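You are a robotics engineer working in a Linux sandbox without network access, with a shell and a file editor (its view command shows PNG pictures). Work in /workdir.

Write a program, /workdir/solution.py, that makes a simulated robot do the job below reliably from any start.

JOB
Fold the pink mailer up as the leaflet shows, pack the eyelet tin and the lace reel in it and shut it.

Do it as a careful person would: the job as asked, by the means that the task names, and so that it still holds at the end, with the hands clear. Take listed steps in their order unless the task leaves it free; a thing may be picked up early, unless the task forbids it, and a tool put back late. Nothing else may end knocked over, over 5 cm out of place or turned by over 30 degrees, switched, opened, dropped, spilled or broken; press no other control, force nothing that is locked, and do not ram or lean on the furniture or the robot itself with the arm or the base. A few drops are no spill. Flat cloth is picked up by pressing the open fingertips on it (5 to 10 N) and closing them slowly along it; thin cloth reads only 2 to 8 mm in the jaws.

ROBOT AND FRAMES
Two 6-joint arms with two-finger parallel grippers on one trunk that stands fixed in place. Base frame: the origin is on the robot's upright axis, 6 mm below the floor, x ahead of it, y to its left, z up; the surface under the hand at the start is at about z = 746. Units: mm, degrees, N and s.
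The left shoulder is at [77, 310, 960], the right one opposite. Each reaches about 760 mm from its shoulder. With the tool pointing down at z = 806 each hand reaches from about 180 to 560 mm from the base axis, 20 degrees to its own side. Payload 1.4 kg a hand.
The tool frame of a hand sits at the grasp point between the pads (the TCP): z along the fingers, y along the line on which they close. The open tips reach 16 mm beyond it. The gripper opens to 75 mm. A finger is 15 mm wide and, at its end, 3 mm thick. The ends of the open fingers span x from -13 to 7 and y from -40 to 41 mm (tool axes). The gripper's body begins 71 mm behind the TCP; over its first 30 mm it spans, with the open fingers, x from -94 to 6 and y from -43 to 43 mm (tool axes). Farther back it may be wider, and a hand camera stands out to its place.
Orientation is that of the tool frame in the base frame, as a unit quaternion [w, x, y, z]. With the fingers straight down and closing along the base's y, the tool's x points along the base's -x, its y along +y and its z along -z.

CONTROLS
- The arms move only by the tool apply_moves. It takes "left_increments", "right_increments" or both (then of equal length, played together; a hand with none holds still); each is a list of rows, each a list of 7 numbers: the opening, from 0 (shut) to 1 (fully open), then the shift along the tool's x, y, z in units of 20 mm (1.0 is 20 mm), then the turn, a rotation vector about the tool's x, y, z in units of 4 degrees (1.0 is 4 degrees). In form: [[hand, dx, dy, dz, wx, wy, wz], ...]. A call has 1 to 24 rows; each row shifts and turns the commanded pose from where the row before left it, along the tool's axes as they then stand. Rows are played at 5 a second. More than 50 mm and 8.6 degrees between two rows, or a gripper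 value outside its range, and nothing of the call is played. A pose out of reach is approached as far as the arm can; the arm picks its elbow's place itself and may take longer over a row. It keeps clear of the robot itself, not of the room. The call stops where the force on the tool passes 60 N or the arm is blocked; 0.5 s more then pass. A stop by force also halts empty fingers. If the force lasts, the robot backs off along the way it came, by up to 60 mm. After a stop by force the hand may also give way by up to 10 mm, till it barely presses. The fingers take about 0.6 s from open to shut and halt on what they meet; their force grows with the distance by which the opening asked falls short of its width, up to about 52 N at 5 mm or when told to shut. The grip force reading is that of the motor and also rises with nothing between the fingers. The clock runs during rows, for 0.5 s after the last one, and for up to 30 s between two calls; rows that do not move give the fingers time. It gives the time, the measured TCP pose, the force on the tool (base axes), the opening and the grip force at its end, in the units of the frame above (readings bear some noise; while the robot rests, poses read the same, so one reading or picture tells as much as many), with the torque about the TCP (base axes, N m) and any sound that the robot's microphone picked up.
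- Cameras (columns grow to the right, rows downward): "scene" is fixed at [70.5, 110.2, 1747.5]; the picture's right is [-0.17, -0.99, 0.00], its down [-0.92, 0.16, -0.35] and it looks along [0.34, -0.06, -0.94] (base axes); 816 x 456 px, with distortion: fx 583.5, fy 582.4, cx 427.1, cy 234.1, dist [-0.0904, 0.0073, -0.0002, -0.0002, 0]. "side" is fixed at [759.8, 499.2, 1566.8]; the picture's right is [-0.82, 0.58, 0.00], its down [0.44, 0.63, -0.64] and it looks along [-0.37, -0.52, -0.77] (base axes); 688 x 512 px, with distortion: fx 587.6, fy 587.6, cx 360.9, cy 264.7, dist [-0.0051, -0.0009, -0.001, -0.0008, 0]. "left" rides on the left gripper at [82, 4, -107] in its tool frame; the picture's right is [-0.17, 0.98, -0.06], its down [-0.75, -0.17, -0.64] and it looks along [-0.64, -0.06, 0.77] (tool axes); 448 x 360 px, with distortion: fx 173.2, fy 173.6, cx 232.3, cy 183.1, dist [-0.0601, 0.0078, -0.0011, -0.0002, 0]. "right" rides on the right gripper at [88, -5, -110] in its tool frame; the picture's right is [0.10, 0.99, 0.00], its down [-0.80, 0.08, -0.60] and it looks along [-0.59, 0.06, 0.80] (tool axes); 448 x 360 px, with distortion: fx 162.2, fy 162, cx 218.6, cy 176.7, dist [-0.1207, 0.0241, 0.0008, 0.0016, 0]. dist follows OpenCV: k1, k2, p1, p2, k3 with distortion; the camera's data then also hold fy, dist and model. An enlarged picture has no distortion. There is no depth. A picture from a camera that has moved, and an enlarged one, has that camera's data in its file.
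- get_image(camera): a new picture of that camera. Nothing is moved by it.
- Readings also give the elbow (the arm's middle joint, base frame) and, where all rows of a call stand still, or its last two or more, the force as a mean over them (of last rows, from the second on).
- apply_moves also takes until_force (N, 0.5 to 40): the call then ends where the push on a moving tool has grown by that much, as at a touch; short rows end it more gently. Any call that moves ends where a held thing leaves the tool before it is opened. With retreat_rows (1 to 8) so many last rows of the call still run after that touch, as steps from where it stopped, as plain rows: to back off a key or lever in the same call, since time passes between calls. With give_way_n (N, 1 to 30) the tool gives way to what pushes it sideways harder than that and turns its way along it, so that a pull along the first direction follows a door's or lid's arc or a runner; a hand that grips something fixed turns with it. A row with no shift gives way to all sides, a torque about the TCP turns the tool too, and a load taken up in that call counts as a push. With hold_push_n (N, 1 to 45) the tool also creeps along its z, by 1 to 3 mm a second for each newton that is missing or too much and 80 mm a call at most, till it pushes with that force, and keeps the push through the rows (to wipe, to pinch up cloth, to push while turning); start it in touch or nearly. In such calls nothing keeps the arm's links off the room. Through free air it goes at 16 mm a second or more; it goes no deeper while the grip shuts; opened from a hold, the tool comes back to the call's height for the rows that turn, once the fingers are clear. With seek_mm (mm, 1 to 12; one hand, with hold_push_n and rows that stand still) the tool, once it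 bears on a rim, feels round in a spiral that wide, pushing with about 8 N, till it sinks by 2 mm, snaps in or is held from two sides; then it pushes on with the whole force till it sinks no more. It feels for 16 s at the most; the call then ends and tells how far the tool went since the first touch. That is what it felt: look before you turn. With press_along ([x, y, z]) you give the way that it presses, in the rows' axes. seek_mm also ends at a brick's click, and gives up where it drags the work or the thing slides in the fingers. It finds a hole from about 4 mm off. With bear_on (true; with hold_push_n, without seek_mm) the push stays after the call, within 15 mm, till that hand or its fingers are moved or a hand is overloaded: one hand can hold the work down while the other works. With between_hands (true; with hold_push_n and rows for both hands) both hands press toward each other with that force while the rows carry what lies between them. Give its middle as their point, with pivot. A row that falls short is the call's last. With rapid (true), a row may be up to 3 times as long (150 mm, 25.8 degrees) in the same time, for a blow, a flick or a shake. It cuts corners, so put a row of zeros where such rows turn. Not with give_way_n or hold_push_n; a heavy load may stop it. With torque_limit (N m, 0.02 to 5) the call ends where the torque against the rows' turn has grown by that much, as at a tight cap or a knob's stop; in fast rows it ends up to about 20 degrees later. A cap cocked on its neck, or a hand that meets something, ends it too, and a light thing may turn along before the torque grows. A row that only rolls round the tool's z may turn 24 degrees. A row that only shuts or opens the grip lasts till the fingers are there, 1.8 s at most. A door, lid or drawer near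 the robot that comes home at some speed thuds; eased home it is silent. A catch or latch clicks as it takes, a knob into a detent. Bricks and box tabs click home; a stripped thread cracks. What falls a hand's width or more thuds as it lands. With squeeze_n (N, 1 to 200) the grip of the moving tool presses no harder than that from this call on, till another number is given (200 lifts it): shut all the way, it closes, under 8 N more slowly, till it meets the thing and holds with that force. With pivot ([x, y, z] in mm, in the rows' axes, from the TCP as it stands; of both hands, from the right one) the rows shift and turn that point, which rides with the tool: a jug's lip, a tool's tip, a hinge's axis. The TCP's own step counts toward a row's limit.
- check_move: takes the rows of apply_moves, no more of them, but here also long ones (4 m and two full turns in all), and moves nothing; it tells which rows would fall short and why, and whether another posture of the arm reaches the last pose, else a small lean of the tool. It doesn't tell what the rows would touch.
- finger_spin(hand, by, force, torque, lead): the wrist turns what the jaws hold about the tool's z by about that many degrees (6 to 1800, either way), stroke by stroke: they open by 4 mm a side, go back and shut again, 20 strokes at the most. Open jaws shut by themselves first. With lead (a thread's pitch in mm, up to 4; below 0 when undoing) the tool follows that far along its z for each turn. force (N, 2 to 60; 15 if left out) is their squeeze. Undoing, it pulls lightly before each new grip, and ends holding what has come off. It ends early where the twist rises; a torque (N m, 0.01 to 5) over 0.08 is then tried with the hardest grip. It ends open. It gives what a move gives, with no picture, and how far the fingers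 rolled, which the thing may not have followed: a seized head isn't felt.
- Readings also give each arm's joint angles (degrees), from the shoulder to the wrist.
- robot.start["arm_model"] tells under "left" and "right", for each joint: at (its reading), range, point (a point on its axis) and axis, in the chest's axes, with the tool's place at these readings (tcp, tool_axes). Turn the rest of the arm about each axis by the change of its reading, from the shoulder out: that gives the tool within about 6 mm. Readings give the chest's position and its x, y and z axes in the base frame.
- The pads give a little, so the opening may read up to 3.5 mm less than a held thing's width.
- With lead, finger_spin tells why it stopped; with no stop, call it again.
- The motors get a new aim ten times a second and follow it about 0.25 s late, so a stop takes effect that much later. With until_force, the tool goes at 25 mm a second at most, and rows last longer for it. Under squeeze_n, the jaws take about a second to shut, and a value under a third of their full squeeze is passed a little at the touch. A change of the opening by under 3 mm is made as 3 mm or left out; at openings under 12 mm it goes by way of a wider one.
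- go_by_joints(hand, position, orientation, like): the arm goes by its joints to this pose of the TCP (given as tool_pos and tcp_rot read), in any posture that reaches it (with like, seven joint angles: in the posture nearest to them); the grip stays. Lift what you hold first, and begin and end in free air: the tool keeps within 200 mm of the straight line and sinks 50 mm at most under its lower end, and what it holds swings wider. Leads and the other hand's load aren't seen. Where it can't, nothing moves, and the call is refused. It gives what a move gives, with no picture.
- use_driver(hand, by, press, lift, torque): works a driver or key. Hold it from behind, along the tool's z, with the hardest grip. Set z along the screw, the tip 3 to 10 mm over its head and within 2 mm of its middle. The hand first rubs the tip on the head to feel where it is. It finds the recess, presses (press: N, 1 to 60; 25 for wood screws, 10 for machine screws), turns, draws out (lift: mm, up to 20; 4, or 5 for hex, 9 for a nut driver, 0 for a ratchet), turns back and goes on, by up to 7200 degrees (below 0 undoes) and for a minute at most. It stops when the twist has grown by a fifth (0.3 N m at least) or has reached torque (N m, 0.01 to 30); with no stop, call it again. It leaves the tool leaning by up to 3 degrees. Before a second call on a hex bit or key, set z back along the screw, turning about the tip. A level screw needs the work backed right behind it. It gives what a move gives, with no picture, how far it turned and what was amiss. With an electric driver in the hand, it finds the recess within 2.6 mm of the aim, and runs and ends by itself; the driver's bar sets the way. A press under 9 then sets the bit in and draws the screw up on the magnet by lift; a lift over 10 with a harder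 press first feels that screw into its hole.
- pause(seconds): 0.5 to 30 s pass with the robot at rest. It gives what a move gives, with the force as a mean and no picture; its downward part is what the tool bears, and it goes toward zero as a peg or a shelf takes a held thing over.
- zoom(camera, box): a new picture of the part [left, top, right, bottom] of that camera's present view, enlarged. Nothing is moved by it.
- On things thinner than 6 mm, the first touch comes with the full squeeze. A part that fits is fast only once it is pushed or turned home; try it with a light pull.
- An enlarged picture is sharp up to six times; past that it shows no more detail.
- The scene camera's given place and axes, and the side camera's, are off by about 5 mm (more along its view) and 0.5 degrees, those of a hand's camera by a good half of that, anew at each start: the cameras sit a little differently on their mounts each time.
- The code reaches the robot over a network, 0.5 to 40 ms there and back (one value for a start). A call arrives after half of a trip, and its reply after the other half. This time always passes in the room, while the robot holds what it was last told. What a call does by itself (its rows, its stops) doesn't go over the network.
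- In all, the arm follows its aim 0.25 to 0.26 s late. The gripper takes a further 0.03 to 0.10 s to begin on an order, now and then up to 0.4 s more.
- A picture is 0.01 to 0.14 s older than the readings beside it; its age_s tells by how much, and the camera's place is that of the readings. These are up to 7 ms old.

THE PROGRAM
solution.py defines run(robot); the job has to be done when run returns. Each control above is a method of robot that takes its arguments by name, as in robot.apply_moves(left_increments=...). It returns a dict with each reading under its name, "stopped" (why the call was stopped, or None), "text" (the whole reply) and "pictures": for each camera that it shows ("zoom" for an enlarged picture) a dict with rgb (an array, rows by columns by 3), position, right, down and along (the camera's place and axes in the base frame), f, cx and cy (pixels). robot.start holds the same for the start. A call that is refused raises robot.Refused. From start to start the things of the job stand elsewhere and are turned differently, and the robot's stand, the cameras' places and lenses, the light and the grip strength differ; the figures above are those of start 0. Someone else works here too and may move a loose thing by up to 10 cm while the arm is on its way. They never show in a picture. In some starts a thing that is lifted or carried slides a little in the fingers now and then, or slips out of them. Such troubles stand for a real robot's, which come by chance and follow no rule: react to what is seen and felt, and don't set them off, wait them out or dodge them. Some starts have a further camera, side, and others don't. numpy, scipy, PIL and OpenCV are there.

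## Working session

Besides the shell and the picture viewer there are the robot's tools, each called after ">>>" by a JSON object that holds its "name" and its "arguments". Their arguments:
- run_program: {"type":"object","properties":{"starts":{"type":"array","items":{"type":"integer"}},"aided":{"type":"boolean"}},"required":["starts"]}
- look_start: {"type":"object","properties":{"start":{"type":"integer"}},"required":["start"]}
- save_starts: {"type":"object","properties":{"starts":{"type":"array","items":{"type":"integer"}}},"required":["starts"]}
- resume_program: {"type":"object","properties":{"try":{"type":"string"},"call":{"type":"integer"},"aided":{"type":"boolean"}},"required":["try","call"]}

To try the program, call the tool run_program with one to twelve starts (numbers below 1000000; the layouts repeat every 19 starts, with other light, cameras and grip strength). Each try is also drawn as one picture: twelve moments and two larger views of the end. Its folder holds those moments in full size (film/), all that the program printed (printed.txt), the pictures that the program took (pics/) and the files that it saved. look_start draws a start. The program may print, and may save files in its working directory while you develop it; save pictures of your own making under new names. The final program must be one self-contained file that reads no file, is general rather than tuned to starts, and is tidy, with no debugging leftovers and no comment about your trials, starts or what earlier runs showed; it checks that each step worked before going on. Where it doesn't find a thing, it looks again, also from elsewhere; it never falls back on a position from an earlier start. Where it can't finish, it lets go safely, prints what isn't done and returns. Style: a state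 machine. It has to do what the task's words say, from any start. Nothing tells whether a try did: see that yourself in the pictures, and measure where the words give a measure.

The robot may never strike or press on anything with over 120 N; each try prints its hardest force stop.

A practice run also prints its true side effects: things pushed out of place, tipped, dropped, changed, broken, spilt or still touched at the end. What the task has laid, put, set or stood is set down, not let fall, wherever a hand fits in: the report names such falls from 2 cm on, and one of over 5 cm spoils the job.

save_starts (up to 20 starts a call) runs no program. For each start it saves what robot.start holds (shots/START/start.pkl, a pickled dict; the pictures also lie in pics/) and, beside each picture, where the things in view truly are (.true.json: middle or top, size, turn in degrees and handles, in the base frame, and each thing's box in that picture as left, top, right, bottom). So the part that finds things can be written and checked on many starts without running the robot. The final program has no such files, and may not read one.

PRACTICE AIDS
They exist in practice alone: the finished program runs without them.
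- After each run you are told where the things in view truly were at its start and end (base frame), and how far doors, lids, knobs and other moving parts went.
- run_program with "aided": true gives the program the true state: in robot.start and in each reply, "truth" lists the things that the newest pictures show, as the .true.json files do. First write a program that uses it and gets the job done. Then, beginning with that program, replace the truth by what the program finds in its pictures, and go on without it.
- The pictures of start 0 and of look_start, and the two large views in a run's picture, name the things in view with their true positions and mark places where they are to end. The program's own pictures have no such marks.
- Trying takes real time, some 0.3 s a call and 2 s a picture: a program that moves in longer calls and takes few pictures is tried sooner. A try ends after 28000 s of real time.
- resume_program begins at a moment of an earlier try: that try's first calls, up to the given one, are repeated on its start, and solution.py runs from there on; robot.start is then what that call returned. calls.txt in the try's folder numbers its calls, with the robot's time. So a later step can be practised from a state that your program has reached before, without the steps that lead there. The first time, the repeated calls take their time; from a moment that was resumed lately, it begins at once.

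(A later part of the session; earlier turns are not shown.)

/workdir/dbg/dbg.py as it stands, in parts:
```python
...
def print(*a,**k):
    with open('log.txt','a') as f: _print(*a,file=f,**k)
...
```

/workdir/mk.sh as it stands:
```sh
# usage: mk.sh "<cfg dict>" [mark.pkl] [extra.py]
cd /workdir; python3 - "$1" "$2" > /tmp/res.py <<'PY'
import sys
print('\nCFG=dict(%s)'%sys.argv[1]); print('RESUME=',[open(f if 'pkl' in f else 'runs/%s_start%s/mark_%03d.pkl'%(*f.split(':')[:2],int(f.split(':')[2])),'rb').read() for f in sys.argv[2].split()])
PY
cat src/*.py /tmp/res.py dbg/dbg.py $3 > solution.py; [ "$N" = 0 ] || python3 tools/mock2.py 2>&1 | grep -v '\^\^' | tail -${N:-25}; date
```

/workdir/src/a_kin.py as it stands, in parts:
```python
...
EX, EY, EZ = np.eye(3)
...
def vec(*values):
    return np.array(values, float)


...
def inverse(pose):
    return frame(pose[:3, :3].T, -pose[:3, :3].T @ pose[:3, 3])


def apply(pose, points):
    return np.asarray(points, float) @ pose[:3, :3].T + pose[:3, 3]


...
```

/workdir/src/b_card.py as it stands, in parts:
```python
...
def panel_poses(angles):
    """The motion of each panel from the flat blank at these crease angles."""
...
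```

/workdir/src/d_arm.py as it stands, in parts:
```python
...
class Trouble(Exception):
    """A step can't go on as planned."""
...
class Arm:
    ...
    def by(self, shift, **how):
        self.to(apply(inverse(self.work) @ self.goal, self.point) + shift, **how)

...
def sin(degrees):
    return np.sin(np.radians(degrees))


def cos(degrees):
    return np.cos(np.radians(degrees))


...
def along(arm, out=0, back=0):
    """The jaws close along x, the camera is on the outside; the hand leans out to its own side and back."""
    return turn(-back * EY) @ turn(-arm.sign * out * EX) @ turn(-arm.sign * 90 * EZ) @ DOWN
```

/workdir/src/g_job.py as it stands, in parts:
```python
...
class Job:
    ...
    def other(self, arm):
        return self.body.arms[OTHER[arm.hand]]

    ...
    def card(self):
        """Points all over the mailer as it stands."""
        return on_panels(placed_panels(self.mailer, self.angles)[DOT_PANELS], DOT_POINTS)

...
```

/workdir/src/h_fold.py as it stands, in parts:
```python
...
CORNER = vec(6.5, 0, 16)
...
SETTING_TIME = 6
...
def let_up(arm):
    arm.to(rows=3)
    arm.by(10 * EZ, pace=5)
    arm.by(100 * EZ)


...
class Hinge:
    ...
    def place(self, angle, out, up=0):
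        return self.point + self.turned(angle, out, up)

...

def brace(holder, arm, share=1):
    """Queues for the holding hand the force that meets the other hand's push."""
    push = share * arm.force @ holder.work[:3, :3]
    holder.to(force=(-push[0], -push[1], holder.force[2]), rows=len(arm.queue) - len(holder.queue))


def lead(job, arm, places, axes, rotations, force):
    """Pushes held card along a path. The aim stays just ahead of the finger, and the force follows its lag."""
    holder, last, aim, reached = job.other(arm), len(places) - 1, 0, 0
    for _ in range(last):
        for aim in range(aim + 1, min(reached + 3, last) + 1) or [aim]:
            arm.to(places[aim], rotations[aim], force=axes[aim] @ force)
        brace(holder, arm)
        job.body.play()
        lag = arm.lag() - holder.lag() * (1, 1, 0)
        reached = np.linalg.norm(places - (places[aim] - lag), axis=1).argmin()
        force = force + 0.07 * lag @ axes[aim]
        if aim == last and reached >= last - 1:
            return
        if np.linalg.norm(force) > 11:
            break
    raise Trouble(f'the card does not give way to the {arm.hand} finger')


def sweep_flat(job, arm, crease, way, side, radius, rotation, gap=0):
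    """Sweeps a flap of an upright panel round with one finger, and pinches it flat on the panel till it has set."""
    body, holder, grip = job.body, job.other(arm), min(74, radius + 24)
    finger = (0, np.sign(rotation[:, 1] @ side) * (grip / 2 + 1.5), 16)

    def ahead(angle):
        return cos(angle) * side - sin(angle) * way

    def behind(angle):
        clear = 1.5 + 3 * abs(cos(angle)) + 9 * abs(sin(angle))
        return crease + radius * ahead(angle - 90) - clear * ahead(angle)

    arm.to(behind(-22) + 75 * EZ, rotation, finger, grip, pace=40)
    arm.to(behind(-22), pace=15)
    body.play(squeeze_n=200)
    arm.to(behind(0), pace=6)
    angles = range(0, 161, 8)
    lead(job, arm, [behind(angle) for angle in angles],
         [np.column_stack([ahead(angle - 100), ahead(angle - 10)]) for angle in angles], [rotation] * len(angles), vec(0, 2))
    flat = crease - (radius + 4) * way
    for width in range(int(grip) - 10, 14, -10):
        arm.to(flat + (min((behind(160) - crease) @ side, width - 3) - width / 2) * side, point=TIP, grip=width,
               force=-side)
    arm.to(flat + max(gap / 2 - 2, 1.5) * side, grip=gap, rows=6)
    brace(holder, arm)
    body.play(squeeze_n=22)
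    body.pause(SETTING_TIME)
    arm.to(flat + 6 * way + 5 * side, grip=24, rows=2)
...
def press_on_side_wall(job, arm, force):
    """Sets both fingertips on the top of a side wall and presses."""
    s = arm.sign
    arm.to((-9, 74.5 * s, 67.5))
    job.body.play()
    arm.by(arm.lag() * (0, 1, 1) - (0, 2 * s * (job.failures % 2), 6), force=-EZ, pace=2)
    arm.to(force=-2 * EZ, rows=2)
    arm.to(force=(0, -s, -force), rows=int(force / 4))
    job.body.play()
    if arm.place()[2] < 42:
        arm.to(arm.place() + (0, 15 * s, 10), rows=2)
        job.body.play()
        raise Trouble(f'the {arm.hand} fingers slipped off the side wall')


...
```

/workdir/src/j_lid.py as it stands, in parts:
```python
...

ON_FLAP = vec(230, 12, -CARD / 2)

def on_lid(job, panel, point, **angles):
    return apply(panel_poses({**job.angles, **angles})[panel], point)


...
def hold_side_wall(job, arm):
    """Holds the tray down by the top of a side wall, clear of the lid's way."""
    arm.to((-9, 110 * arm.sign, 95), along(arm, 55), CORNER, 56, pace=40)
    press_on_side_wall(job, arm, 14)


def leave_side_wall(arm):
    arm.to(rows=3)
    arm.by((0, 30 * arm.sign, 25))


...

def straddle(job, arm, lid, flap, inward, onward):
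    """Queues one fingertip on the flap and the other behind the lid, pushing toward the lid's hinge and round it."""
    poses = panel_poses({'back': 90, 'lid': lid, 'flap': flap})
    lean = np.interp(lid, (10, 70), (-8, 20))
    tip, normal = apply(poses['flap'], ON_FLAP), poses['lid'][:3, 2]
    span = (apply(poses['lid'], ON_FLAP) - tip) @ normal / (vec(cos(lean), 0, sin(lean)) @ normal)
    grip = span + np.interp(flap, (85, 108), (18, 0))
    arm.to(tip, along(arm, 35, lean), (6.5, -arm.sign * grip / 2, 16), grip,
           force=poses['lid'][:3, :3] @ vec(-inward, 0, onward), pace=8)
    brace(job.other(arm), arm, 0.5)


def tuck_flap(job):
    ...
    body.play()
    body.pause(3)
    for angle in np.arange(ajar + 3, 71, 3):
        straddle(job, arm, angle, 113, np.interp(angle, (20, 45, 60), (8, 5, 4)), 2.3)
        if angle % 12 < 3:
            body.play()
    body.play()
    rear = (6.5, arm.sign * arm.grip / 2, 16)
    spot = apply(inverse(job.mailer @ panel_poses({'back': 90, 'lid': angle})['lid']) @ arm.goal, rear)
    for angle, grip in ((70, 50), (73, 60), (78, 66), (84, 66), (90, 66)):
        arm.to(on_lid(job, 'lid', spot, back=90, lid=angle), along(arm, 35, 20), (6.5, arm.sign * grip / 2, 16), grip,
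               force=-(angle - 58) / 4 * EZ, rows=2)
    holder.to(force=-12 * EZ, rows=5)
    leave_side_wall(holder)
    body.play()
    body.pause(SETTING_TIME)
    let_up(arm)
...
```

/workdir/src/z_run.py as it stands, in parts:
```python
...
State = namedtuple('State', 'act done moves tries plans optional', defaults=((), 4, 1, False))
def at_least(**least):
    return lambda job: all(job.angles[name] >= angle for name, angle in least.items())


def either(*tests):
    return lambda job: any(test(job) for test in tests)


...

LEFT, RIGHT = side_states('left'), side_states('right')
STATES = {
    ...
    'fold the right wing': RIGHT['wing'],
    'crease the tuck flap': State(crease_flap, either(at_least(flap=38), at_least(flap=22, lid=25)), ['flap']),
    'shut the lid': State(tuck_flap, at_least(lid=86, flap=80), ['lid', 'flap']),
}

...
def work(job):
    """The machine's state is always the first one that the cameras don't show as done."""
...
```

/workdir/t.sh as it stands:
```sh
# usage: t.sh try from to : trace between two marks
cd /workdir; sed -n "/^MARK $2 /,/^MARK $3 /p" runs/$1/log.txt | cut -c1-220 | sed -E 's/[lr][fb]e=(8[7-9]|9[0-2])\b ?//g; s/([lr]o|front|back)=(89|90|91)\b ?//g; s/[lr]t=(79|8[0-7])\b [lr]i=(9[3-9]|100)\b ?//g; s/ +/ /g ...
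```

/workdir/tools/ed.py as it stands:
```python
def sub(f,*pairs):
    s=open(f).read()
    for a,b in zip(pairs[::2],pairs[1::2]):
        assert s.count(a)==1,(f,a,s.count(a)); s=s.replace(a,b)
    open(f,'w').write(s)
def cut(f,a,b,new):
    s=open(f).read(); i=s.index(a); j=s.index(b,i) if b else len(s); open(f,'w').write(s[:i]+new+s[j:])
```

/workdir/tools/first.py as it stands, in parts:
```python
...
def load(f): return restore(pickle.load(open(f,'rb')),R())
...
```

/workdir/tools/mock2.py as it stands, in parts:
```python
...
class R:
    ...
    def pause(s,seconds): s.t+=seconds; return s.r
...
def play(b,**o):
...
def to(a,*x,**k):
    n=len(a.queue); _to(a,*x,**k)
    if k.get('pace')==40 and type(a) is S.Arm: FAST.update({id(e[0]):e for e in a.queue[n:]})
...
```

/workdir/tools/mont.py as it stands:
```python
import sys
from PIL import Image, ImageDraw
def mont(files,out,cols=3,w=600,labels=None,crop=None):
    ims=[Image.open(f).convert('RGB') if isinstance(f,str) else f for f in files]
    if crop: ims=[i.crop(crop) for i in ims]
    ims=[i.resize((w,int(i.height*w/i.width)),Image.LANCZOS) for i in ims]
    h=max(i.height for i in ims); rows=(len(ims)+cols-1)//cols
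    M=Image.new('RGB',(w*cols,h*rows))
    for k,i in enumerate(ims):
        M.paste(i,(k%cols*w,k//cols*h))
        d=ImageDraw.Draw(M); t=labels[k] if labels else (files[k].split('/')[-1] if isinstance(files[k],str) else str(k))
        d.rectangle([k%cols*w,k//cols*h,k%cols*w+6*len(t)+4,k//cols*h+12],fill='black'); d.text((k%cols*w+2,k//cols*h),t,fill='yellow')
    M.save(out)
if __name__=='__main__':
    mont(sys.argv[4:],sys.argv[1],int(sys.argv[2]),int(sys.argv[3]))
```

```bash
cd /workdir && cat p.sh; ls runs/083_start1/pics | grep png | tr '\n' ' '; sed -n '/^MARK 565/,/^MARK 619/p' runs/083_start1/log.txt | grep -oE '== +[0-9]+|[lr]w=[0-9]+|back=[0-9]+' | tr '\n' ' '
```

```text
# usage: p.sh dir cols w pattern first count
cd /workdir; python3 tools/mont.py v/m.png $2 $3 $(ls runs/$1*/pics/*.png | grep -E "$4" | tail -n $5 | head -n ${6:-99})
592_right.png 594_zoom.png 596_zoom.png 598_zoom.png 600_zoom.png 602_zoom.png 605_zoom.png 607_zoom.png 608_zoom.png 609_left.png 610_right.png 617_zoom.png 618_zoom.png 619_left.png 620_right.png 622_zoom.png 624_zoom.png 626_zoom.png 628_zoom.png 631_zoom.png 633_zoom.png 635_zoom.png 637_zoom.png 639_zoom.png 641_zoom.png 646_zoom.png 647_zoom.png 648_left.png 649_right.png 651_zoom.png 653_zoom.png 655_zoom.png 657_zoom.png 661_zoom.png 663_zoom.png 665_zoom.png 667_zoom.png 669_zoom.png 672_zoom.png 673_zoom.png 674_left.png 675_right.png 677_zoom.png 679_zoom.png 682_zoom.png 684_zoom.png 687_zoom.png 689_zoom.png 691_zoom.png 693_zoom.png 695_zoom.png 698_zoom.png 699_zoom.png 700_left.png 701_right.png ==  567 back=89 lw=97 rw=95 ==  569 back=89 lw=97 rw=95 ==  571 back=90 lw=97 rw=95 ==  573 back=90 lw=97 rw=95 ==  576 back=91 lw=94 rw=95 ==  578 back=91 lw=94 rw=95 ==  580 back=91 lw=94 rw=95 ==  582 back=91 lw=94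 rw=95 ==  584 back=91 lw=94 rw=95 ==  586 back=91 lw=94 rw=95 ==  595 back=91 lw=94 rw=95 ==  597 back=91 lw=101 rw=95 ==  599 back=91 lw=106 rw=95 ==  601 back=89 lw=109 rw=95 ==  605 back=90 lw=112 rw=95 ==  607 back=90 lw=115 rw=95 ==  609 back=89 lw=115 rw=95 ==  611 back=89 lw=115 rw=95 ==  613 back=91 lw=97 rw=95 
```

```bash
cd /workdir && sh p.sh 083_start1 3 420 '(628|633|639|657|667|693)_zoom' 6
```

```text
(no output)
```

View /workdir/v/m.png

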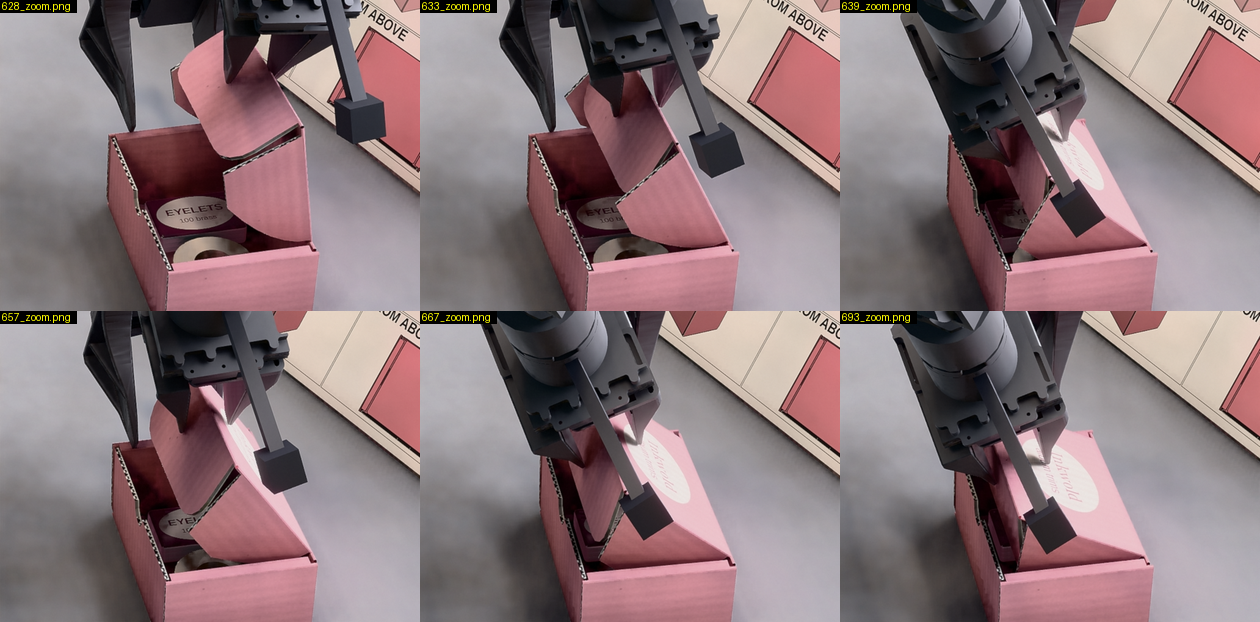

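```bash
cd /workdir && python3 - <<'E'
exec(open('tools/ed.py').read())
cut('src/h_fold.py',"def lead(job, arm,","def sweep_flat",'''def lead(job, arm, moves, axes, force):
    """Pushes held card along a path. The aim stays just ahead of the finger, and the force follows its lag."""
    holder, last, aim, reached = job.other(arm), len(moves) - 1, 0, 0
    places = np.array([move['place'] for move in moves])
    for _ in range(last):
        for aim in range(aim + 1, min(reached + 3, last) + 1) or [aim]:
            arm.to(**moves[aim], force=axes[aim] @ force)
        brace(holder, arm)
        job.body.play()
        lag = arm.lag() - holder.lag() * (1, 1, 0)
        reached = np.linalg.norm(places - (places[aim] - lag), axis=1).argmin()
        force = force + 0.07 * lag @ axes[aim]
        if aim == last and reached >= last - 1:
            return
        if np.linalg.norm(force) > 11:
            break
    raise Trouble(f'the card does not give way to the {arm.hand} finger')


''')
sub('src/h_fold.py',"""    lead(job, arm, [behind(angle) for angle in angles],
         [np.column_stack([ahead(angle - 100), ahead(angle - 10)]) for angle in angles], [rotation] * len(angles), vec(0, 2))
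""","""    lead(job, arm, [dict(place=behind(angle)) for angle in angles],
         [np.column_stack([ahead(angle - 100), ahead(angle - 10)]) for angle in angles], vec(0, 2))
""",'''def brace(holder, arm, share=1):
    """Queues for the holding hand the force that meets the other hand's push."""
    push = share * arm.force @ holder.work[:3, :3]
''','''def brace(holder, arm):
    """Queues for the holding hand the force that meets the other hand's push; half of it if it only presses on the card."""
    push = (0.5 if holder.grip else 1) * arm.force @ holder.work[:3, :3]
''')
cut('src/h_fold.py',"    s = arm.sign\n    arm.to((-9, 74.5","    if arm.place()[2] < 42","""    s, aim = arm.sign, 74
    for _ in range(5):
        arm.to((-9, aim * s, 70), rows=2)
        arm.to((-9, aim * s, 61), force=-EZ, pace=3)
        job.body.play()
        miss = arm.place()[1] * s - 75
        if abs(miss) < 1.6:
            break
        aim -= 0.7 * miss
    arm.to(force=(0, -s, -force), rows=int(force / 3))
    job.body.play()
""")
cut('src/j_lid.py',"def straddle(job","    rear = ",'''def straddle(arm, lid, flap):
    """The move that puts one fingertip on the flap and the other behind the lid."""
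    poses = panel_poses({'back': 90, 'lid': lid, 'flap': flap})
    lean = np.interp(lid, (10, 70), (-8, 20))
    tip, normal = apply(poses['flap'], ON_FLAP), poses['lid'][:3, 2]
    span = (apply(poses['lid'], ON_FLAP) - tip) @ normal / (vec(cos(lean), 0, sin(lean)) @ normal)
    grip = span + np.interp(flap, (85, 108), (18, 0))
    return dict(place=tip, rotation=along(arm, 35, lean), point=(6.5, -arm.sign * grip / 2, 16), grip=grip, pace=8)


def lid_axes(lid):
    """The ways toward the lid's hinge and onward round it."""
    return vec((sin(lid), -cos(lid)), (0, 0), (-cos(lid), -sin(lid)))


def tuck_flap(job):
    """Takes the corner of lid and flap between the fingers, leads the flap in behind the front wall, shuts the lid."""
    body, arm, holder = job.body, job.right, job.left
    lid, flap = job.angles['lid'] + job.angles['back'] - 90, job.angles['flap']
    angles = np.linspace(min(lid + 12, 35), 70, 18)
    hold_side_wall(job, holder)
    first = on_lid(job, 'flap', ON_FLAP)
    arm.to(first + (0, 150 * arm.sign, 40), along(arm, 35, -8), (6.5, -20 * arm.sign, 16), 40, pace=40)
    arm.to(first + (8, 0, 20))
    body.play(squeeze_n=200)
    for share in np.linspace(0, 1, 9):
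        angle = lid + share * (angles[0] - lid)
        arm.to(**straddle(arm, angle, flap + share * (110 - flap)), force=lid_axes(angle) @ (7 * share, share))
        brace(holder, arm)
    body.play()
    body.pause(3)
    lead(job, arm, [straddle(arm, angle, 113) for angle in angles], [lid_axes(angle) for angle in angles], vec(6, 3))
''')
sub('src/j_lid.py',"{'back': 90, 'lid': angle}","{'back': 90, 'lid': 70}")
E
N=0 sh mk.sh "trace=['shut'],cams=('side',),zoom=(130,(0,0,80))" "077:1:538 077:15:493"; Q=1 python3 tools/mock2.py runs/077_start1/mark_538.pkl 2>&1 | tail -5; python3 tools/sum.py 077_start15 470 520
```

```text
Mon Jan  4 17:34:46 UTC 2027
shift the mailer
  choose shift_mailer ('left', None) m=10 0s
end
left: [] front=90 back=90 lfe=89 lbe=90 lw=97 lo=90 lt=81 li=98 rfe=89 rbe=89 rw=95 ro=90 rt=86 ri=94
mock time 81
## 077_start15 left: ['shut the lid'] front=91 back=91 lid=86 flap=43 lfe=90 lbe=90 lw=98 lo=90 lt=83 li=97 rfe=90 rbe=90 rw=98 ro=90 rt=86 ri=93
480 shift | (L,None) (374,-29,-5); 493 shut lid (384,-29,-9) lid=54 flap=57; 509 shut lid (406,-32,-10) lid=54 flap=51; 520 shut lid (429,-35,-11) lid=55 flap=51 | (390,-30,0)
```

>>> {"name": "resume_program", "arguments": {"try": "077_start1", "call": 538, "aided": true}}

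```text
start 1: the program ran to its end; ended at 1134 s after 126 calls; force stops 0; side effects: none; picture: runs/084_start1/film.png
truly, at the start (base frame, mm): pink mailer middle [266.0, 50.0, 742.0], turned -93.0 degrees; eyelet tin middle [370.0, 323.0, 749.0], turned -50.0 degrees; pink mailer inside top [270.0, 50.0, 744.0], turned -93.0 degrees; lace reel middle [392.0, -189.0, 750.0], turned 140.0 degrees; pink mailer right outer wall middle [261.0, -59.0, 742.0], turned to -0.0 degrees (shut 90.0, open 0.0); pink mailer right wall top middle [259.0, -92.0, 742.0], turned to -0.0 degrees (shut 90.0, open 0.0); pink mailer right back ear middle [340.0, -50.0, 742.0], turned to 0.0 degrees (shut 90.0, open 0.0); pink mailer right inner wall middle [258.0, -125.0, 742.0], turned to -0.0 degrees (shut 90.0, open 0.0); pink mailer left inner wall middle [275.0, 226.0, 742.0], turned to -0.0 degrees (shut 90.0, open 0.0); pink mailer right front ear middle [184.0, -42.0, 742.0], turned to -0.0 degrees (shut 90.0, open 0.0); pink mailer left wall top middle [273.0, 193.0, 742.0], turned to -0.0 degrees (shut 90.0, open 0.0); pink mailer left back ear middle [349.0, 143.0, 742.0], turned to 0.0 degrees (shut 90.0, open 0.0); pink mailer back wall middle [346.0, 46.0, 742.0], turned to -0.0 degrees (shut 90.0, open 0.0); pink mailer left outer wall middle [272.0, 159.0, 742.0], turned to -0.0 degrees (shut 90.0, open 0.0); pink mailer front wall middle [187.0, 54.0, 742.0], turned to 0.0 degrees (shut 90.0, open 0.0); pink mailer right lid wing middle [419.0, -46.0, 742.0], turned to 0.0 degrees (shut 90.0, open 0.0)
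truly, at the end (base frame, mm): pink mailer middle [410.0, -29.0, 742.0], turned -83.0 degrees; eyelet tin middle [408.0, 4.0, 752.0], turned 7.0 degrees; lace reel middle [410.0, -55.0, 753.0], turned 137.0 degrees; yellow baby t-shirt middle [341.0, -371.0, 762.0], its own corners (two of the hem, then the upper outer ends) [[293.0, -458.0, 743.0], [340.0, -437.0, 762.0], [446.0, -436.0, 744.0], [291.0, -285.0, 742.0]], the middle of its top edge [431.0, -387.0, 749.0], 26% lying open; mailer leaflet middle [607.0, 201.0, 874.0], turned -71.0 degrees; pink mailer left wall top middle [401.0, 46.0, 804.0], turned to 81.9 degrees (shut 90.0, open 0.0); pink mailer left lid wing middle [400.0, 35.0, 813.0], turned to 96.9 degrees (shut 90.0, open 0.0); pink mailer right wall top middle [419.0, -104.0, 804.0], turned to 85.5 degrees (shut 90.0, open 0.0); pink mailer right lid wing middle [415.0, -94.0, 813.0], turned to 94.9 degrees (shut 90.0, open 0.0); pink mailer left outer wall middle [401.0, 49.0, 773.0], turned to 89.6 degrees (shut 90.0, open 0.0); pink mailer left inner wall middle [402.0, 42.0, 775.0], turned to 97.4 degrees (shut 90.0, open 0.0); pink mailer right outer wall middle [420.0, -107.0, 773.0], turned to 89.6 degrees (shut 90.0, open 0.0); pink mailer right inner wall middle [419.0, -100.0, 774.0], turned to 93.8 degrees (shut 90.0, open 0.0); pink mailer lid middle [420.0, -28.0, 831.0], turned to 53.6 degrees (shut 90.0, open 0.0); rose button middle [425.0, 421.0, 749.0], turned 145.0 degrees; pink mailer tuck flap middle [357.0, -35.0, 850.0], turned to 54.9 degrees (shut 90.0, open 0.0)
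truly, parts that move: pink mailer right outer wall turns from 90 (shut) to 0 (open) degrees: -0 at the start, -0 to 89.6 on the way, 89.6 at the end; pink mailer right wall top turns from 90 (shut) to 0 (open) degrees: -0 at the start, -0 to 85.5 on the way, 85.5 at the end; pink mailer right back ear turns from 90 (shut) to 0 (open) degrees: 0 at the start, 0 to 0 on the way, 0 at the end; pink mailer right inner wall turns from 90 (shut) to 0 (open) degrees: -0 at the start, -0 to 93.8 on the way, 93.8 at the end; pink mailer left inner wall turns from 90 (shut) to 0 (open) degrees: -0 at the start, -0 to 98 on the way, 97.4 at the end; pink mailer right front ear turns from 90 (shut) to 0 (open) degrees: -0 at the start, -0 to 89.4 on the way, 89.4 at the end; pink mailer left wall top turns from 90 (shut) to 0 (open) degrees: -0 at the start, -0 to 81.9 on the way, 81.9 at the end; pink mailer left back ear turns from 90 (shut) to 0 (open) degrees: 0 at the start, 0 to 91 on the way, 91 at the end
left: ['shut the lid'] front=91 back=88 lid=54 flap=55 lfe=90 lbe=91 lw=97 lo=90 lt=82 li=97 rfe=89 rbe=89 rw=95 ro=90 rt=86 ri=94
```

```bash
cd /workdir && sh t.sh 084_start1 538 9999 | sed -E 's/rw=[0-9]+ ?//g; s/[lr][ti]=[0-9]+ ?//g' | grep -v thing | cut -c1-170 | head -40
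```

```text
MARK 538 crease the tuck flap t=908
 see 551 (412,-12,-3) flap=53 rbe=109 TRUE 
 choose best_spot (390,-30,0) m=10 0s
MARK 551 shift the mailer t=943
 choose shift_mailer ('left', None) m=10 0s
 see 560 (397,-23,1) TRUE 
MARK 560 shut the lid t=964
press_on l -9,74,61 off 3,2,1 F 0,0,-1 w56 | == 562 [1 1 0.] 0 flap=49 lw=97 
press_on l -9,74,61 off 1,4,-2 F -0,-1,-14 w55 | == 564 [1 1 0.] 0 flap=49 lw=97 
tuck_fla r 37,12,192 off 1,-1,5 F 0,0,0 w41 | == 566 [1 1 0.] 0 flap=49 lw=97 
tuck_fla l -9,74,61 off 2,5,-3 F -0.3,-0,-14 w55 | r 7,12,142 off 1,-5,3 F 0.6,0,-7 w27 | == 568 [1 1 0.] 0 lid=11 flap=97 lw=97 
lead l -9,74,61 off 2,5,-3 F 0.2,0,-14 w55 | r -6,12,133 off -14,-7,-3 F -0.4,-0,-6.7 w27 | == 571 [1 1 0.] 0 lid=31 flap=89 lw=97 
lead l -9,74,61 off 1,4,-3 F -1.2,-0,-14 w56 | r -25,12,113 off -8,-6,-4 F 2.5,0,-6.1 w30 | == 573 [1 1 0.] 0 lid=46 flap=97 lw=97 
lead l -9,74,61 off 0,4,-3 F -2.2,-0,-14 w56 | r -35,12,95 off -4,-7,-2 F 4.4,0,-4.9 w34 | == 575 [1 1 0.] 0 lid=57 flap=98 lw=97 
lead l -9,74,61 off -0,4,-3 F -2.8,-0,-14 w56 | r -40,12,74 off -5,-7,1 F 5.7,0,-3.5 w37 | == 577 [1 1 0.] 0 lid=69 flap=91 lw=97 
lead l -9,74,61 off -0,4,-3 F -3.1,-0,-14 w56 | r -41,12,69 off -5,-7,2 F 6.2,0,-3.3 w37 | == 579 [1 1 0.] 0 lid=73 flap=88 lw=97 
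tuck_fla l -9,104,86 off 3,3,-2 F 0,0,0 w56 | r -9,12,62 off -6,-12,-0 F 0,0,-8 w67 | == 581 [1 1 0.] 0 lid=86 flap=45 lw=97 
 see 588 (399,-22,1) lid=54 flap=53
MARK 588 shut the lid t=1006
press_on l -9,74,61 off 3,3,-1 F 0,0,-1 w56 | == 590 [-0 1 0.] 1 lid=52 flap=56 lw=97 
press_on l -9,72,61 off 2,3,1 F 0,0,-1 w55 | == 592 [-0 -0 0.] 1 lid=52 flap=56 lw=97 
press_on l -9,72,61 off 1,4,-2 F -0,-1,-14 w55 | == 594 [-0 -0 0.] 1 lid=52 flap=56 lw=97 
tuck_fla r -46,12,129 off 2,-3,6 F 0,0,0 w40 | == 596 [-0 -0 0.] 1 lid=52 flap=56 lw=97 
tuck_fla l -9,72,61 off -0,4,-3 F -1.6,-0,-14 w55 | r -21,12,120 off -10,-8,-10 F 3.2,0,-6.3 w30 | == 598 [ 1 -0 0.] 1 lid=58 flap=58 lw=97 
lead l -9,72,61 off 0,4,-3 F -0.8,-0,-14 w55 | r -26,12,111 off -12,-13,-14 F 1.7,0,-6.5 w30 | == 601 [ 1 -1 0.] 1 lid=67 flap=58 lw=97 
lead l -9,72,61 off -0,4,-4 F -2,-0,-14 w56 | r -37,12,88 off -7,-14,-9 F 4,0,-4.6 w33 | == 603 [ 1 -1 0.] 1 lid=78 flap=58 lw=97 
lead l -9,72,61 off -0,4,-4 F -2.6,-0,-14 w56 | r -41,12,69 off -1,-16,-3 F 5.2,0,-2.9 w40 | == 605 [ 3 -2 0.] 3 lid=87 flap=50 lw=97 
tuck_fla l -9,102,86 off 5,1,-1 F 0,0,0 w56 | r -9,12,63 off -6,-15,-0 F 0,0,-8 w66 | == 607 [ 3 -2 0.] 3 lid=87 flap=40 lw=97 
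 see 614 (404,-22,3) lid=55 flap=56 TRUE 
MARK 614 shut the lid t=1049
press_on l -9,74,61 off 2,4,0 F 0,0,-1 w56 | == 616 [1 2 0.] -0 lid=53 flap=55 lw=97 
press_on l -9,72,61 off 4,2,1 F 0,0,-1 w56 | == 618 [1 1 0.] -0 lid=53 flap=55 lw=97 
press_on l -9,72,61 off 4,4,-2 F -0,-1,-14 w55 | == 620 [1 1 0.] -0 lid=52 flap=55 lw=97 
tuck_fla r -44,12,128 off -1,-2,5 F 0,0,0 w40 | == 622 [1 1 0.] -0 lid=52 flap=55 lw=97 
tuck_fla l -9,72,61 off 3,5,-3 F -1.6,-0,-14 w56 | r -21,12,120 off -10,-7,-10 F 3.2,0,-6.3 w29 | == 624 [ 2 -0 0.] 1 lid=59 flap=58 lw=97 
lead l -9,72,61 off 3,5,-3 F -0.8,-0,-14 w56 | r -26,12,111 off -13,-14,-15 F 1.7,0,-6.5 w29 | == 627 [ 2 -0 0.] 1 lid=68 flap=58 lw=97 
lead l -9,72,61 off 2,5,-3 F -2.2,-0,-14 w56 | r -38,12,85 off -5,-14,-7 F 4.4,0,-4.3 w36 | == 629 [ 2 -0 0.] 1 lid=79 flap=58 lw=97 
lead l -9,72,61 off 1,6,-5 F -2.7,-0,-14 w56 | r -41,12,69 off 7,-7,2 F 5.5,0,-2.9 w39 | == 631 [ 9 -3 0.] 5 lid=85 flap=55 lw=97 
tuck_fla l -9,102,86 off 1,1,-0 F 0,0,0 w56 | r -9,12,62 off -6,-15,-0 F 0,0,-8 w66 | == 633 [ 9 -3 0.] 5 lid=87 flap=37 lw=97 
 see 640 (412,-26,7) lid=58 flap=52 TRUE POSE [2 3 0.] 1 tilt 0
```

```bash
cd /workdir && python3 - <<'E'
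exec(open('tools/ed.py').read())
cut('src/j_lid.py',"def straddle(arm",None,'''def straddle(arm, lid, flap, slack=0):
    """The move that puts one fingertip on the flap and the other behind the lid."""
    poses = panel_poses({'back': 90, 'lid': lid, 'flap': flap})
    lean = max(lid - 45, -10)
    tip, normal = apply(poses['flap'], ON_FLAP), poses['lid'][:3, 2]
    grip = slack + (apply(poses['lid'], ON_FLAP) - tip) @ normal / (vec(cos(lean), 0, sin(lean)) @ normal)
    return dict(place=tip, rotation=along(arm, 35, lean), point=(6.5, -arm.sign * grip / 2, 16), grip=grip, pace=10)


def lid_axes(lid):
    """The ways toward the lid's hinge and onward round it."""
    return vec((sin(lid + 22), -cos(lid + 22)), (0, 0), (-cos(lid + 22), -sin(lid + 22)))


def tuck_flap(job):
    """Bends the flap in, takes the corner of lid and flap between the fingers, and leads the flap behind the front wall."""
    body, arm, holder = job.body, job.right, job.left
    hold_side_wall(job, holder)
    first = on_lid(job, 'flap', ON_FLAP)
    arm.to(first + (0, 150 * arm.sign, 40), along(arm, 35, -10), (6.5, -20 * arm.sign, 16), 40, pace=40)
    arm.to(first + (8, 0, 16))
    body.play(squeeze_n=200)
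    bend = [(np.interp(share, (0, 0.45), (job.angles['lid'] + job.angles['back'] - 90, 35)),
             np.interp(share, (0, 0.45, 1), (job.angles['flap'], 80, 126)), 3 + 7 * share) for share in np.linspace(0, 1, 19)]
    lead(job, arm, [straddle(arm, *step) for step in bend], [lid_axes(lid) for lid, *_ in bend], vec(3, 1.5))
    arm.to(**straddle(arm, 35, 122), force=arm.force @ arm.work[:3, :3], rows=4)
    angles = range(35, 69, 3)
    lead(job, arm, [straddle(arm, lid, 122) for lid in angles], [lid_axes(lid) for lid in angles], vec(3.5, 2.5))
    shut_lid(job, arm, angles[-1])


def shut_lid(job, arm, start):
    """Takes the one finger off the flap, and presses the lid shut with the other."""
    holder, rear = job.other(arm), (6.5, arm.sign * arm.grip / 2, 16)
    spot = apply(inverse(job.mailer @ panel_poses({'back': 90, 'lid': start})['lid']) @ arm.goal, rear)
    for lid, lean, grip in ((start, 16, 57), (start, 8, 60), (71, 2, 66), (76, -2, 74), (83, -4, 74), (90, -6, 74)):
        arm.to(on_lid(job, 'lid', spot, back=90, lid=lid), along(arm, 35, lean), (6.5, arm.sign * grip / 2, 16), grip,
               force=-(lid - 48) / 4 * EZ, rows=2)
    holder.to(force=-12 * EZ, rows=8)
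    job.body.play()
    leave_side_wall(holder)
    job.body.play()
    job.body.pause(SETTING_TIME)
    let_up(arm)
    job.angles.update(lid=91, flap=89)


def open_lid(job):
    """Pushes the lid back up by the edge of its flap, where the flap has missed the tray."""
    arm, holder = job.right, job.left

    def edge(lid):
        return on_lid(job, 'flap', (260.5, 10, 0), lid=lid) - (4, 0, 12)

    hold_side_wall(job, holder)
    start = job.angles['lid']
    arm.to(edge(start) + (-20, 130 * arm.sign, 30), along(arm, 45), CORNER, 0, pace=40)
    arm.to(edge(start) - 14 * EX)
    job.body.play()
    for lid in np.linspace(start, -8, 14):
        arm.to(edge(lid), force=(2, 0, 1))
    job.body.play()
    job.body.pause(SETTING_TIME)
    arm.to(edge(20))
    arm.by((-30, 130 * arm.sign, 0))
    job.body.play()
    leave_side_wall(holder)
    job.angles['lid'] = 10
''')
sub('src/j_lid.py',"ON_FLAP = vec(230, 12,","ON_FLAP = vec(241, 12,")
sub('src/z_run.py',"""    'crease the tuck flap': State(crease_flap, either(at_least(flap=38), at_least(flap=22, lid=25)), ['flap']),
    'shut the lid': State(tuck_flap, at_least(lid=86, flap=80), ['lid', 'flap']),
""","""    'stand the lid up': State(open_lid, either(lambda job: job.angles['lid'] < 34, SHUT), ['lid', 'flap'], 6),
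    'crease the tuck flap': State(crease_flap, at_least(flap=33), ['flap']),
    'shut the lid': State(tuck_flap, SHUT, ['lid', 'flap'], 5),
""","LEFT, RIGHT =","SHUT = at_least(lid=86, flap=78)\nLEFT, RIGHT =")
E
N=0 sh mk.sh "trace=['shut','lid up'],cams=('side',),zoom=(130,(0,0,80))" "077:1:538 077:15:493"; python3 tools/mock2.py runs/077_start15/mark_509.pkl 2>&1 | tail -12
```

```text
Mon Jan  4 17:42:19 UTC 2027
stand the lid up
shut the lid
  warn tuck_flap:1993 lead:1312 {'r flap': 2}
  warn tuck_flap:1993 lead:1312 {'r lid': -1}
end
left: [] front=91 back=91 lid=86 flap=46 lfe=90 lbe=90 lw=98 lo=90 lt=82 li=97 rfe=90 rbe=90 rw=98 ro=90 rt=86 ri=93
mock time 64
```

>>> {"name": "resume_program", "arguments": {"try": "077_start15", "call": 493, "aided": true}}

```text
start 15: the program ran to its end; ended at 976 s after 43 calls; force stops 0; side effects: none; picture: runs/085_start15/film.png
truly, at the start (base frame, mm): pink mailer middle [438.0, 26.0, 746.0], turned -141.0 degrees; eyelet tin middle [664.0, 92.0, 753.0], turned -6.0 degrees; pink mailer inside top [440.0, 23.0, 748.0], turned -141.0 degrees; lace reel middle [388.0, -167.0, 753.0], turned 140.0 degrees; pink mailer right inner wall middle [301.0, -85.0, 746.0], turned to -0.0 degrees (shut 90.0, open 0.0); pink mailer right wall top middle [327.0, -64.0, 746.0], turned to -0.0 degrees (shut 90.0, open 0.0); pink mailer right outer wall middle [353.0, -43.0, 746.0], turned to -0.0 degrees (shut 90.0, open 0.0); book page middle [408.0, 289.0, 758.0], turned -114.0 degrees; pink mailer front wall middle [388.0, 88.0, 746.0], turned to 0.0 degrees (shut 90.0, open 0.0); pink mailer left front ear middle [463.0, 148.0, 746.0], turned to -0.0 degrees (shut 90.0, open 0.0); pink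 mailer right back ear middle [412.0, -95.0, 746.0], turned to 0.0 degrees (shut 90.0, open 0.0); board rest middle [450.0, 271.0, 749.0], turned -114.0 degrees; book page middle [491.0, 252.0, 758.0], turned -114.0 degrees; pink mailer right front ear middle [314.0, 26.0, 746.0], turned to -0.0 degrees (shut 90.0, open 0.0); pink mailer right lid wing middle [468.0, -152.0, 746.0], turned to 0.0 degrees (shut 90.0, open 0.0); pink mailer left outer wall middle [522.0, 95.0, 746.0], turned to -0.0 degrees (shut 90.0, open 0.0)
truly, at the end (base frame, mm): pink mailer middle [381.0, -26.0, 746.0], turned -93.0 degrees; eyelet tin middle [381.0, 8.0, 756.0], turned -5.0 degrees; book page middle [408.0, 289.0, 758.0], turned -114.0 degrees; board rest middle [450.0, 271.0, 749.0], turned -114.0 degrees; book page middle [491.0, 252.0, 758.0], turned -114.0 degrees; pink mailer left wall top middle [385.0, 50.0, 808.0], turned to 82.2 degrees (shut 90.0, open 0.0); pink mailer right wall top middle [378.0, -101.0, 807.0], turned to 85.9 degrees (shut 90.0, open 0.0); pink mailer left outer wall middle [385.0, 53.0, 777.0], turned to 89.6 degrees (shut 90.0, open 0.0); pink mailer right outer wall middle [378.0, -104.0, 777.0], turned to 89.6 degrees (shut 90.0, open 0.0); pink mailer left inner wall middle [385.0, 46.0, 778.0], turned to 97.1 degrees (shut 90.0, open 0.0); pink mailer right inner wall middle [378.0, -97.0, 778.0], turned to 93.4 degrees (shut 90.0, open 0.0); pink mailer left lid wing middle [386.0, 38.0, 783.0], turned to 97.6 degrees (shut 90.0, open 0.0); pink mailer right lid wing middle [380.0, -89.0, 783.0], turned to 98.5 degrees (shut 90.0, open 0.0); spacer strip middle [449.0, 404.0, 756.0], turned -15.0 degrees; thumb nut middle [580.0, 300.0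, 750.0], turned 39.0 degrees; pink mailer lid middle [382.0, -26.0, 805.0], turned to 91.5 degrees (shut 90.0, open 0.0)
truly, parts that move: pink mailer right inner wall turns from 90 (shut) to 0 (open) degrees: -0 at the start, -0 to 93.4 on the way, 93.4 at the end; pink mailer right wall top turns from 90 (shut) to 0 (open) degrees: -0 at the start, -0 to 85.9 on the way, 85.9 at the end; pink mailer right outer wall turns from 90 (shut) to 0 (open) degrees: -0 at the start, -0 to 89.6 on the way, 89.6 at the end; pink mailer front wall turns from 90 (shut) to 0 (open) degrees: 0 at the start, 0 to 90.4 on the way, 89.1 at the end; pink mailer left front ear turns from 90 (shut) to 0 (open) degrees: -0 at the start, -0 to 90.3 on the way, 90 at the end; pink mailer right back ear turns from 90 (shut) to 0 (open) degrees: 0 at the start, 0 to 0 on the way, 0 at the end; pink mailer right front ear turns from 90 (shut) to 0 (open) degrees: -0 at the start, -0 to -0 on the way, -0 at the end; pink mailer right lid wing turns from 90 (shut) to 0 (open) degrees: 0 at the start, 0 to 98.6 on the way, 98.5 at the end
left: [] front=89 back=91 lid=92 flap=88 lfe=90 lbe=91 lw=98 lo=90 lt=82 li=97 rfe=90 rbe=90 rw=98 ro=90 rt=86 ri=93
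```

```bash
cd /workdir && cat > lt.sh <<'E'
cd /workdir; sh t.sh $1 $2 9999 | sed -E 's/[lr]w=(9[3-9]) ?//g; s/[lr][ti]=[0-9]+ ?//g; s/l -9,7[0-9],61 off ([-0-9,]+) F [-0-9.,]+ w5[0-9] \| r/[\1] r/' | grep -v thing | cut -c1-170 | head -${3:-40}
E
sh lt.sh 085_start15 493
```

```text
MARK 493 shut the lid t=933
press_on l -9,74,61 off 3,2,1 F 0,0,-1 w56 | == 495 [ 1 -2 0.] -0 flap=49 
press_on l -9,74,61 off 2,3,-3 F 0,-1,-14 w56 | == 497 [ 1 -2 0.] -0 flap=49 
tuck_fla r 29,12,195 off -2,2,3 F 0,0,0 w40 | == 499 [ 1 -2 0.] -0 flap=49 
lead [1,3,-3] r -7,12,164 off 6,-2,-3 F 0.5,-0,-3.3 w39 | == 501 [ 1 -2 0.] -0 lid=9 flap=71 
lead [1,3,-3] r -28,12,143 off 8,-2,1 F 0.9,-0,-3 w48 | == 503 [ 1 -2 0.] -0 lid=19 flap=81 
lead [1,3,-3] r -38,12,126 off 4,-1,1 F 0.8,-0,-3 w57 | == 505 [ 1 -2 0.] -0 lid=29 flap=86 
lead [1,3,-3] r -35,12,118 off -1,-1,-0 F 0.7,-0,-3 w60 | == 507 [ 1 -2 0.] -0 lid=33 flap=91 
lead [1,3,-3] r -29,12,112 off -5,-1,-0 F 0.8,-0,-3 w61 | == 509 [ 1 -2 0.] -0 lid=34 flap=98 
lead [1,3,-4] r -24,12,109 off -5,-1,1 F 1.2,-0,-3 w58 | == 511 [ 1 -2 0.] -0 lid=34 flap=107 
lead [1,3,-4] r -21,12,107 off -5,-1,1 F 1.6,-0,-3.1 w55 | == 513 [ 1 -2 0.] -0 lid=33 flap=111 
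lead [1,3,-4] r -19,12,106 off -3,-1,0 F 2,-0,-3.2 w55 | == 515 [ 1 -2 0.] -0 lid=33 flap=116 
lead [1,3,-4] r -27,12,96 off 3,-2,6 F 2.2,-0,-3.7 w46 | == 518 [ 2 -3 0.] 1 lid=38 flap=116 lw=100 
lead [1,3,-4] r -31,12,87 off 3,-3,5 F 2.4,-0,-3.9 w46 | == 520 [ 2 -3 0.] 1 lid=45 flap=116 lw=100 
lead [1,3,-4] r -33,12,79 off 3,-3,4 F 2.7,-0,-3.9 w46 | == 522 [ 2 -3 0.] 1 lid=52 flap=116 lw=100 
lead [1,3,-4] r -34,12,70 off 4,-3,3 F 2.9,-0,-4 w47 | == 524 [ 2 -2 0.] 1 back=88 lid=60 flap=116 lw=100 
lead [1,3,-4] r -35,12,62 off 5,-3,3 F 3.2,-0,-3.9 w47 | == 526 [ 4 -3 0.] 2 back=88 lid=66 flap=116 lw=100 
shut_lid [2,3,-4] r 3,12,63 off 8,-6,-4 F 0,0,-10.5 w73 | == 528 [ 4 -3 0.] 2 lid=92 flap=88 
shut_lid l -9,104,86 off -5,3,-8 F 0,0,0 w56 | == 530 [ 4 -3 0.] 2 lid=92 flap=88 
 see 536 (376,-27,-3) lid=86 flap=88
The mailer is folded, packed and shut.
MARK 536 end t=976
```

```bash
cd /workdir && python3 - <<'E'
exec(open('tools/ed.py').read())
sub('src/j_lid.py',"def open_lid(job):",'''def press_lid_home(job):
    arm = job.right
    arm.to((-20, 130 * arm.sign, 110), along(arm, 20), CORNER, 30, pace=40)
    arm.to((-20, 0, 85))
    arm.to((-20, 0, 62), force=-2 * EZ, pace=5)
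    arm.to(force=-12 * EZ, rows=4)
    job.body.play()
    let_up(arm)
    job.angles['lid'] = 91


def open_lid(job):''')
sub('src/z_run.py',"SHUT = at_least(lid=86, flap=78)","SHUT = at_least(lid=74, flap=72)","""['lid', 'flap'], 5),
""","""['lid', 'flap'], 5),
    'press the lid home': State(press_lid_home, at_least(lid=90), ['lid'], 1, optional=True),
""")
E
N=0 sh mk.sh "trace=['first ear'],once=['first ear'],cams=('own','side'),zoom=(50,(75,105,15))" "077:10:139"; grep MARK runs/077_start11/log.txt | sed -n 8,22p; python3 -c "
import pickle;print(pickle.load(open('shots/10/start.pkl','rb'))['pictures'].keys())"
```

```text
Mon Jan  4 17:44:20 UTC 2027
MARK 197 raise the back wall t=266
MARK 208 raise the back wall t=298
MARK 219 lift the front wall t=330
MARK 236 shift the mailer t=364
MARK 247 stand the front wall up t=382
MARK 259 fold the right front ear t=417
MARK 277 fold the left front ear t=461
MARK 297 raise the left outer wall t=507
MARK 314 lock the left inner wall t=546
MARK 336 set the base down t=592
MARK 343 shift the mailer t=608
MARK 355 move the lace reel aside t=627
MARK 365 look for the things t=642
MARK 390 look for the things t=658
MARK 415 look for the things t=674
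dict_keys(['scene', 'right', 'left', 'side'])
```

>>> {"name": "resume_program", "arguments": {"try": "077_start10", "call": 139, "aided": true}}

```text
start 10: the program ran to its end; ended at 207 s after 33 calls; force stops 0; side effects: none; picture: runs/086_start10/film.png
truly, at the start (base frame, mm): pink mailer middle [471.0, 31.0, 738.0], turned -86.0 degrees; eyelet tin middle [659.0, 292.0, 745.0], turned 55.0 degrees; pink mailer inside top [475.0, 32.0, 739.0], turned -86.0 degrees; lace reel middle [635.0, -157.0, 745.0], turned -143.0 degrees; spacer strip middle [349.0, 516.0, 748.0], turned -32.0 degrees; board rest middle [360.0, 540.0, 741.0], turned -22.0 degrees; spacer strip middle [346.0, 470.0, 748.0], turned -34.0 degrees; spacer strip middle [389.0, 612.0, 748.0], turned -14.0 degrees; spacer strip middle [423.0, 558.0, 745.0], turned -12.0 degrees; spacer strip middle [387.0, 650.0, 748.0], turned -1.0 degrees; yellow baby t-shirt middle [428.0, -422.0, 758.0], its own corners (two of the hem, then the upper outer ends) [[366.0, -499.0, 738.0], [416.0, -486.0, 758.0], [520.0, -504.0, 739.0], [393.0, -329.0, 737.0]], the middle of its top edge [514.0, -453.0, 744.0], 26% lying open; book page middle [412.0, 744.0, 750.0], turned -91.0 degrees; book page middle [385.0, 337.0, 749.0], turned -119.0 degrees; book back board middle [529.0, 551.0, 759.0], turned -91.0 degrees; book cover middle [494.0, 742.0, 751.0], turned -91.0 degrees; board rest middle [423.0, 315.0, 741.0], turned -119.0 degrees
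truly, at the end (base frame, mm): pink mailer middle [381.0, 24.0, 738.0], turned -85.0 degrees; eyelet tin middle [659.0, 292.0, 745.0], turned 55.0 degrees; pink mailer inside top [385.0, 24.0, 739.0], turned -85.0 degrees; lace reel middle [497.0, -293.0, 745.0], turned -156.0 degrees; book page middle [461.0, 293.0, 749.0], turned -119.0 degrees; board rest middle [423.0, 315.0, 741.0], turned -119.0 degrees; book page middle [385.0, 337.0, 749.0], turned -119.0 degrees; pink mailer right inner wall middle [396.0, -151.0, 738.0], turned to 0.0 degrees (shut 90.0, open 0.0); pink mailer left inner wall middle [365.0, 199.0, 738.0], turned to 0.0 degrees (shut 90.0, open 0.0); pink mailer right wall top middle [393.0, -118.0, 738.0], turned to -0.0 degrees (shut 90.0, open 0.0); pink mailer left wall top middle [368.0, 166.0, 738.0], turned to -0.0 degrees (shut 90.0, open 0.0); pink mailer right outer wall middle [390.0, -84.0, 738.0], turned to 0.0 degrees (shut 90.0, open 0.0); pink mailer left outer wall middle [371.0, 133.0, 738.0], turned to 0.0 degrees (shut 90.0, open 0.0); thumb nut middle [556.0, 302.0, 742.0], turned 96.0 degrees; pink mailer left back ear middle [450.0, 127.0, 738.0], turned to 0.0 degrees (shut 90.0, open 0.0); pink mailer right back ear middle [467.0, -65.0, 738.0], turned to 0.0 degrees (shut 90.0, open 0.0)
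truly, parts that move: pink mailer left inner wall turns from 90 (shut) to 0 (open) degrees: -0 at the start, -0 to -0 on the way, 0 at the end; pink mailer left wall top turns from 90 (shut) to 0 (open) degrees: -0 at the start, -0.1 to -0 on the way, -0 at the end; pink mailer left outer wall turns from 90 (shut) to 0 (open) degrees: -0 at the start, -0 to -0 on the way, 0 at the end; pink mailer left back ear turns from 90 (shut) to 0 (open) degrees: 0 at the start, 0 to 0 on the way, 0 at the end; pink mailer left front ear turns from 90 (shut) to 0 (open) degrees: -0 at the start, -0 to -0 on the way, 0 at the end; pink mailer left lid wing turns from 90 (shut) to 0 (open) degrees: 0 at the start, 0 to 0 on the way, 0 at the end; pink mailer back wall turns from 90 (shut) to 0 (open) degrees: -0 at the start, -0 to -0 on the way, -0 at the end; pink mailer lid turns from 90 (shut) to 0 (open) degrees: -0 at the start, -0 to -0 on the way, 0 at the end
```

```bash
cd /workdir && sh t.sh 086_start10 139 9999 | head -30; sh p.sh 086_start10 4 320 'zoom|left' 99 16
```

```text
MARK 139 fold a first ear t=166
 choose fold_first_ear (('left', (0, 50), 0, 0), 0) m=6 1s
fold_bac r 0,-50,1 off -6,-3,-3 F 0,0,-14 w45 | == 142 [1 1 0.] -0 
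lift_edg l 75,128,5 off 1,1,2 F 0,0,0 w0 | == 145 [1 1 0.] -0 
lift_edg l 75,124,-2 off 0,5,0 F 0,0,-6 w0 | == 148 [1 1 0.] -0 
lift_edg l 75,118,-3 off 1,-2,1 F -0,-5,-3 w0 | == 151 [1 1 0.] -0 
lift_edg l 75,116,12 off 1,-24,3 F -0,-5.1,-0.4 w0 | == 154 [1 1 0.] -0 
push_ove l 75,129,10 off -0,0,1 F 0,0,0 w0 | == 157 [1 1 0.] -0 
push_ove l 75,119,10 off 1,-16,6 F -0,-4,0 w0 | == 160 [1 1 0.] -0 
push_ove l 75,40,5 off 1,-3,-4 F -0,-0.6,-5.8 w0 | == 163 [1 1 0.] -0 
fold_bac l 51,226,130 off -1,0,-2 F 0,0,0 w0 | == 167 [1 1 0.] -0 
 see 172 (382,28,5) lbe=1 rbe=4
 thing 172 reel 0.93 [ 500 -290.] 1
 thing 172 tin 0.80 [659 297.] 56
MARK 172 end t=207
```

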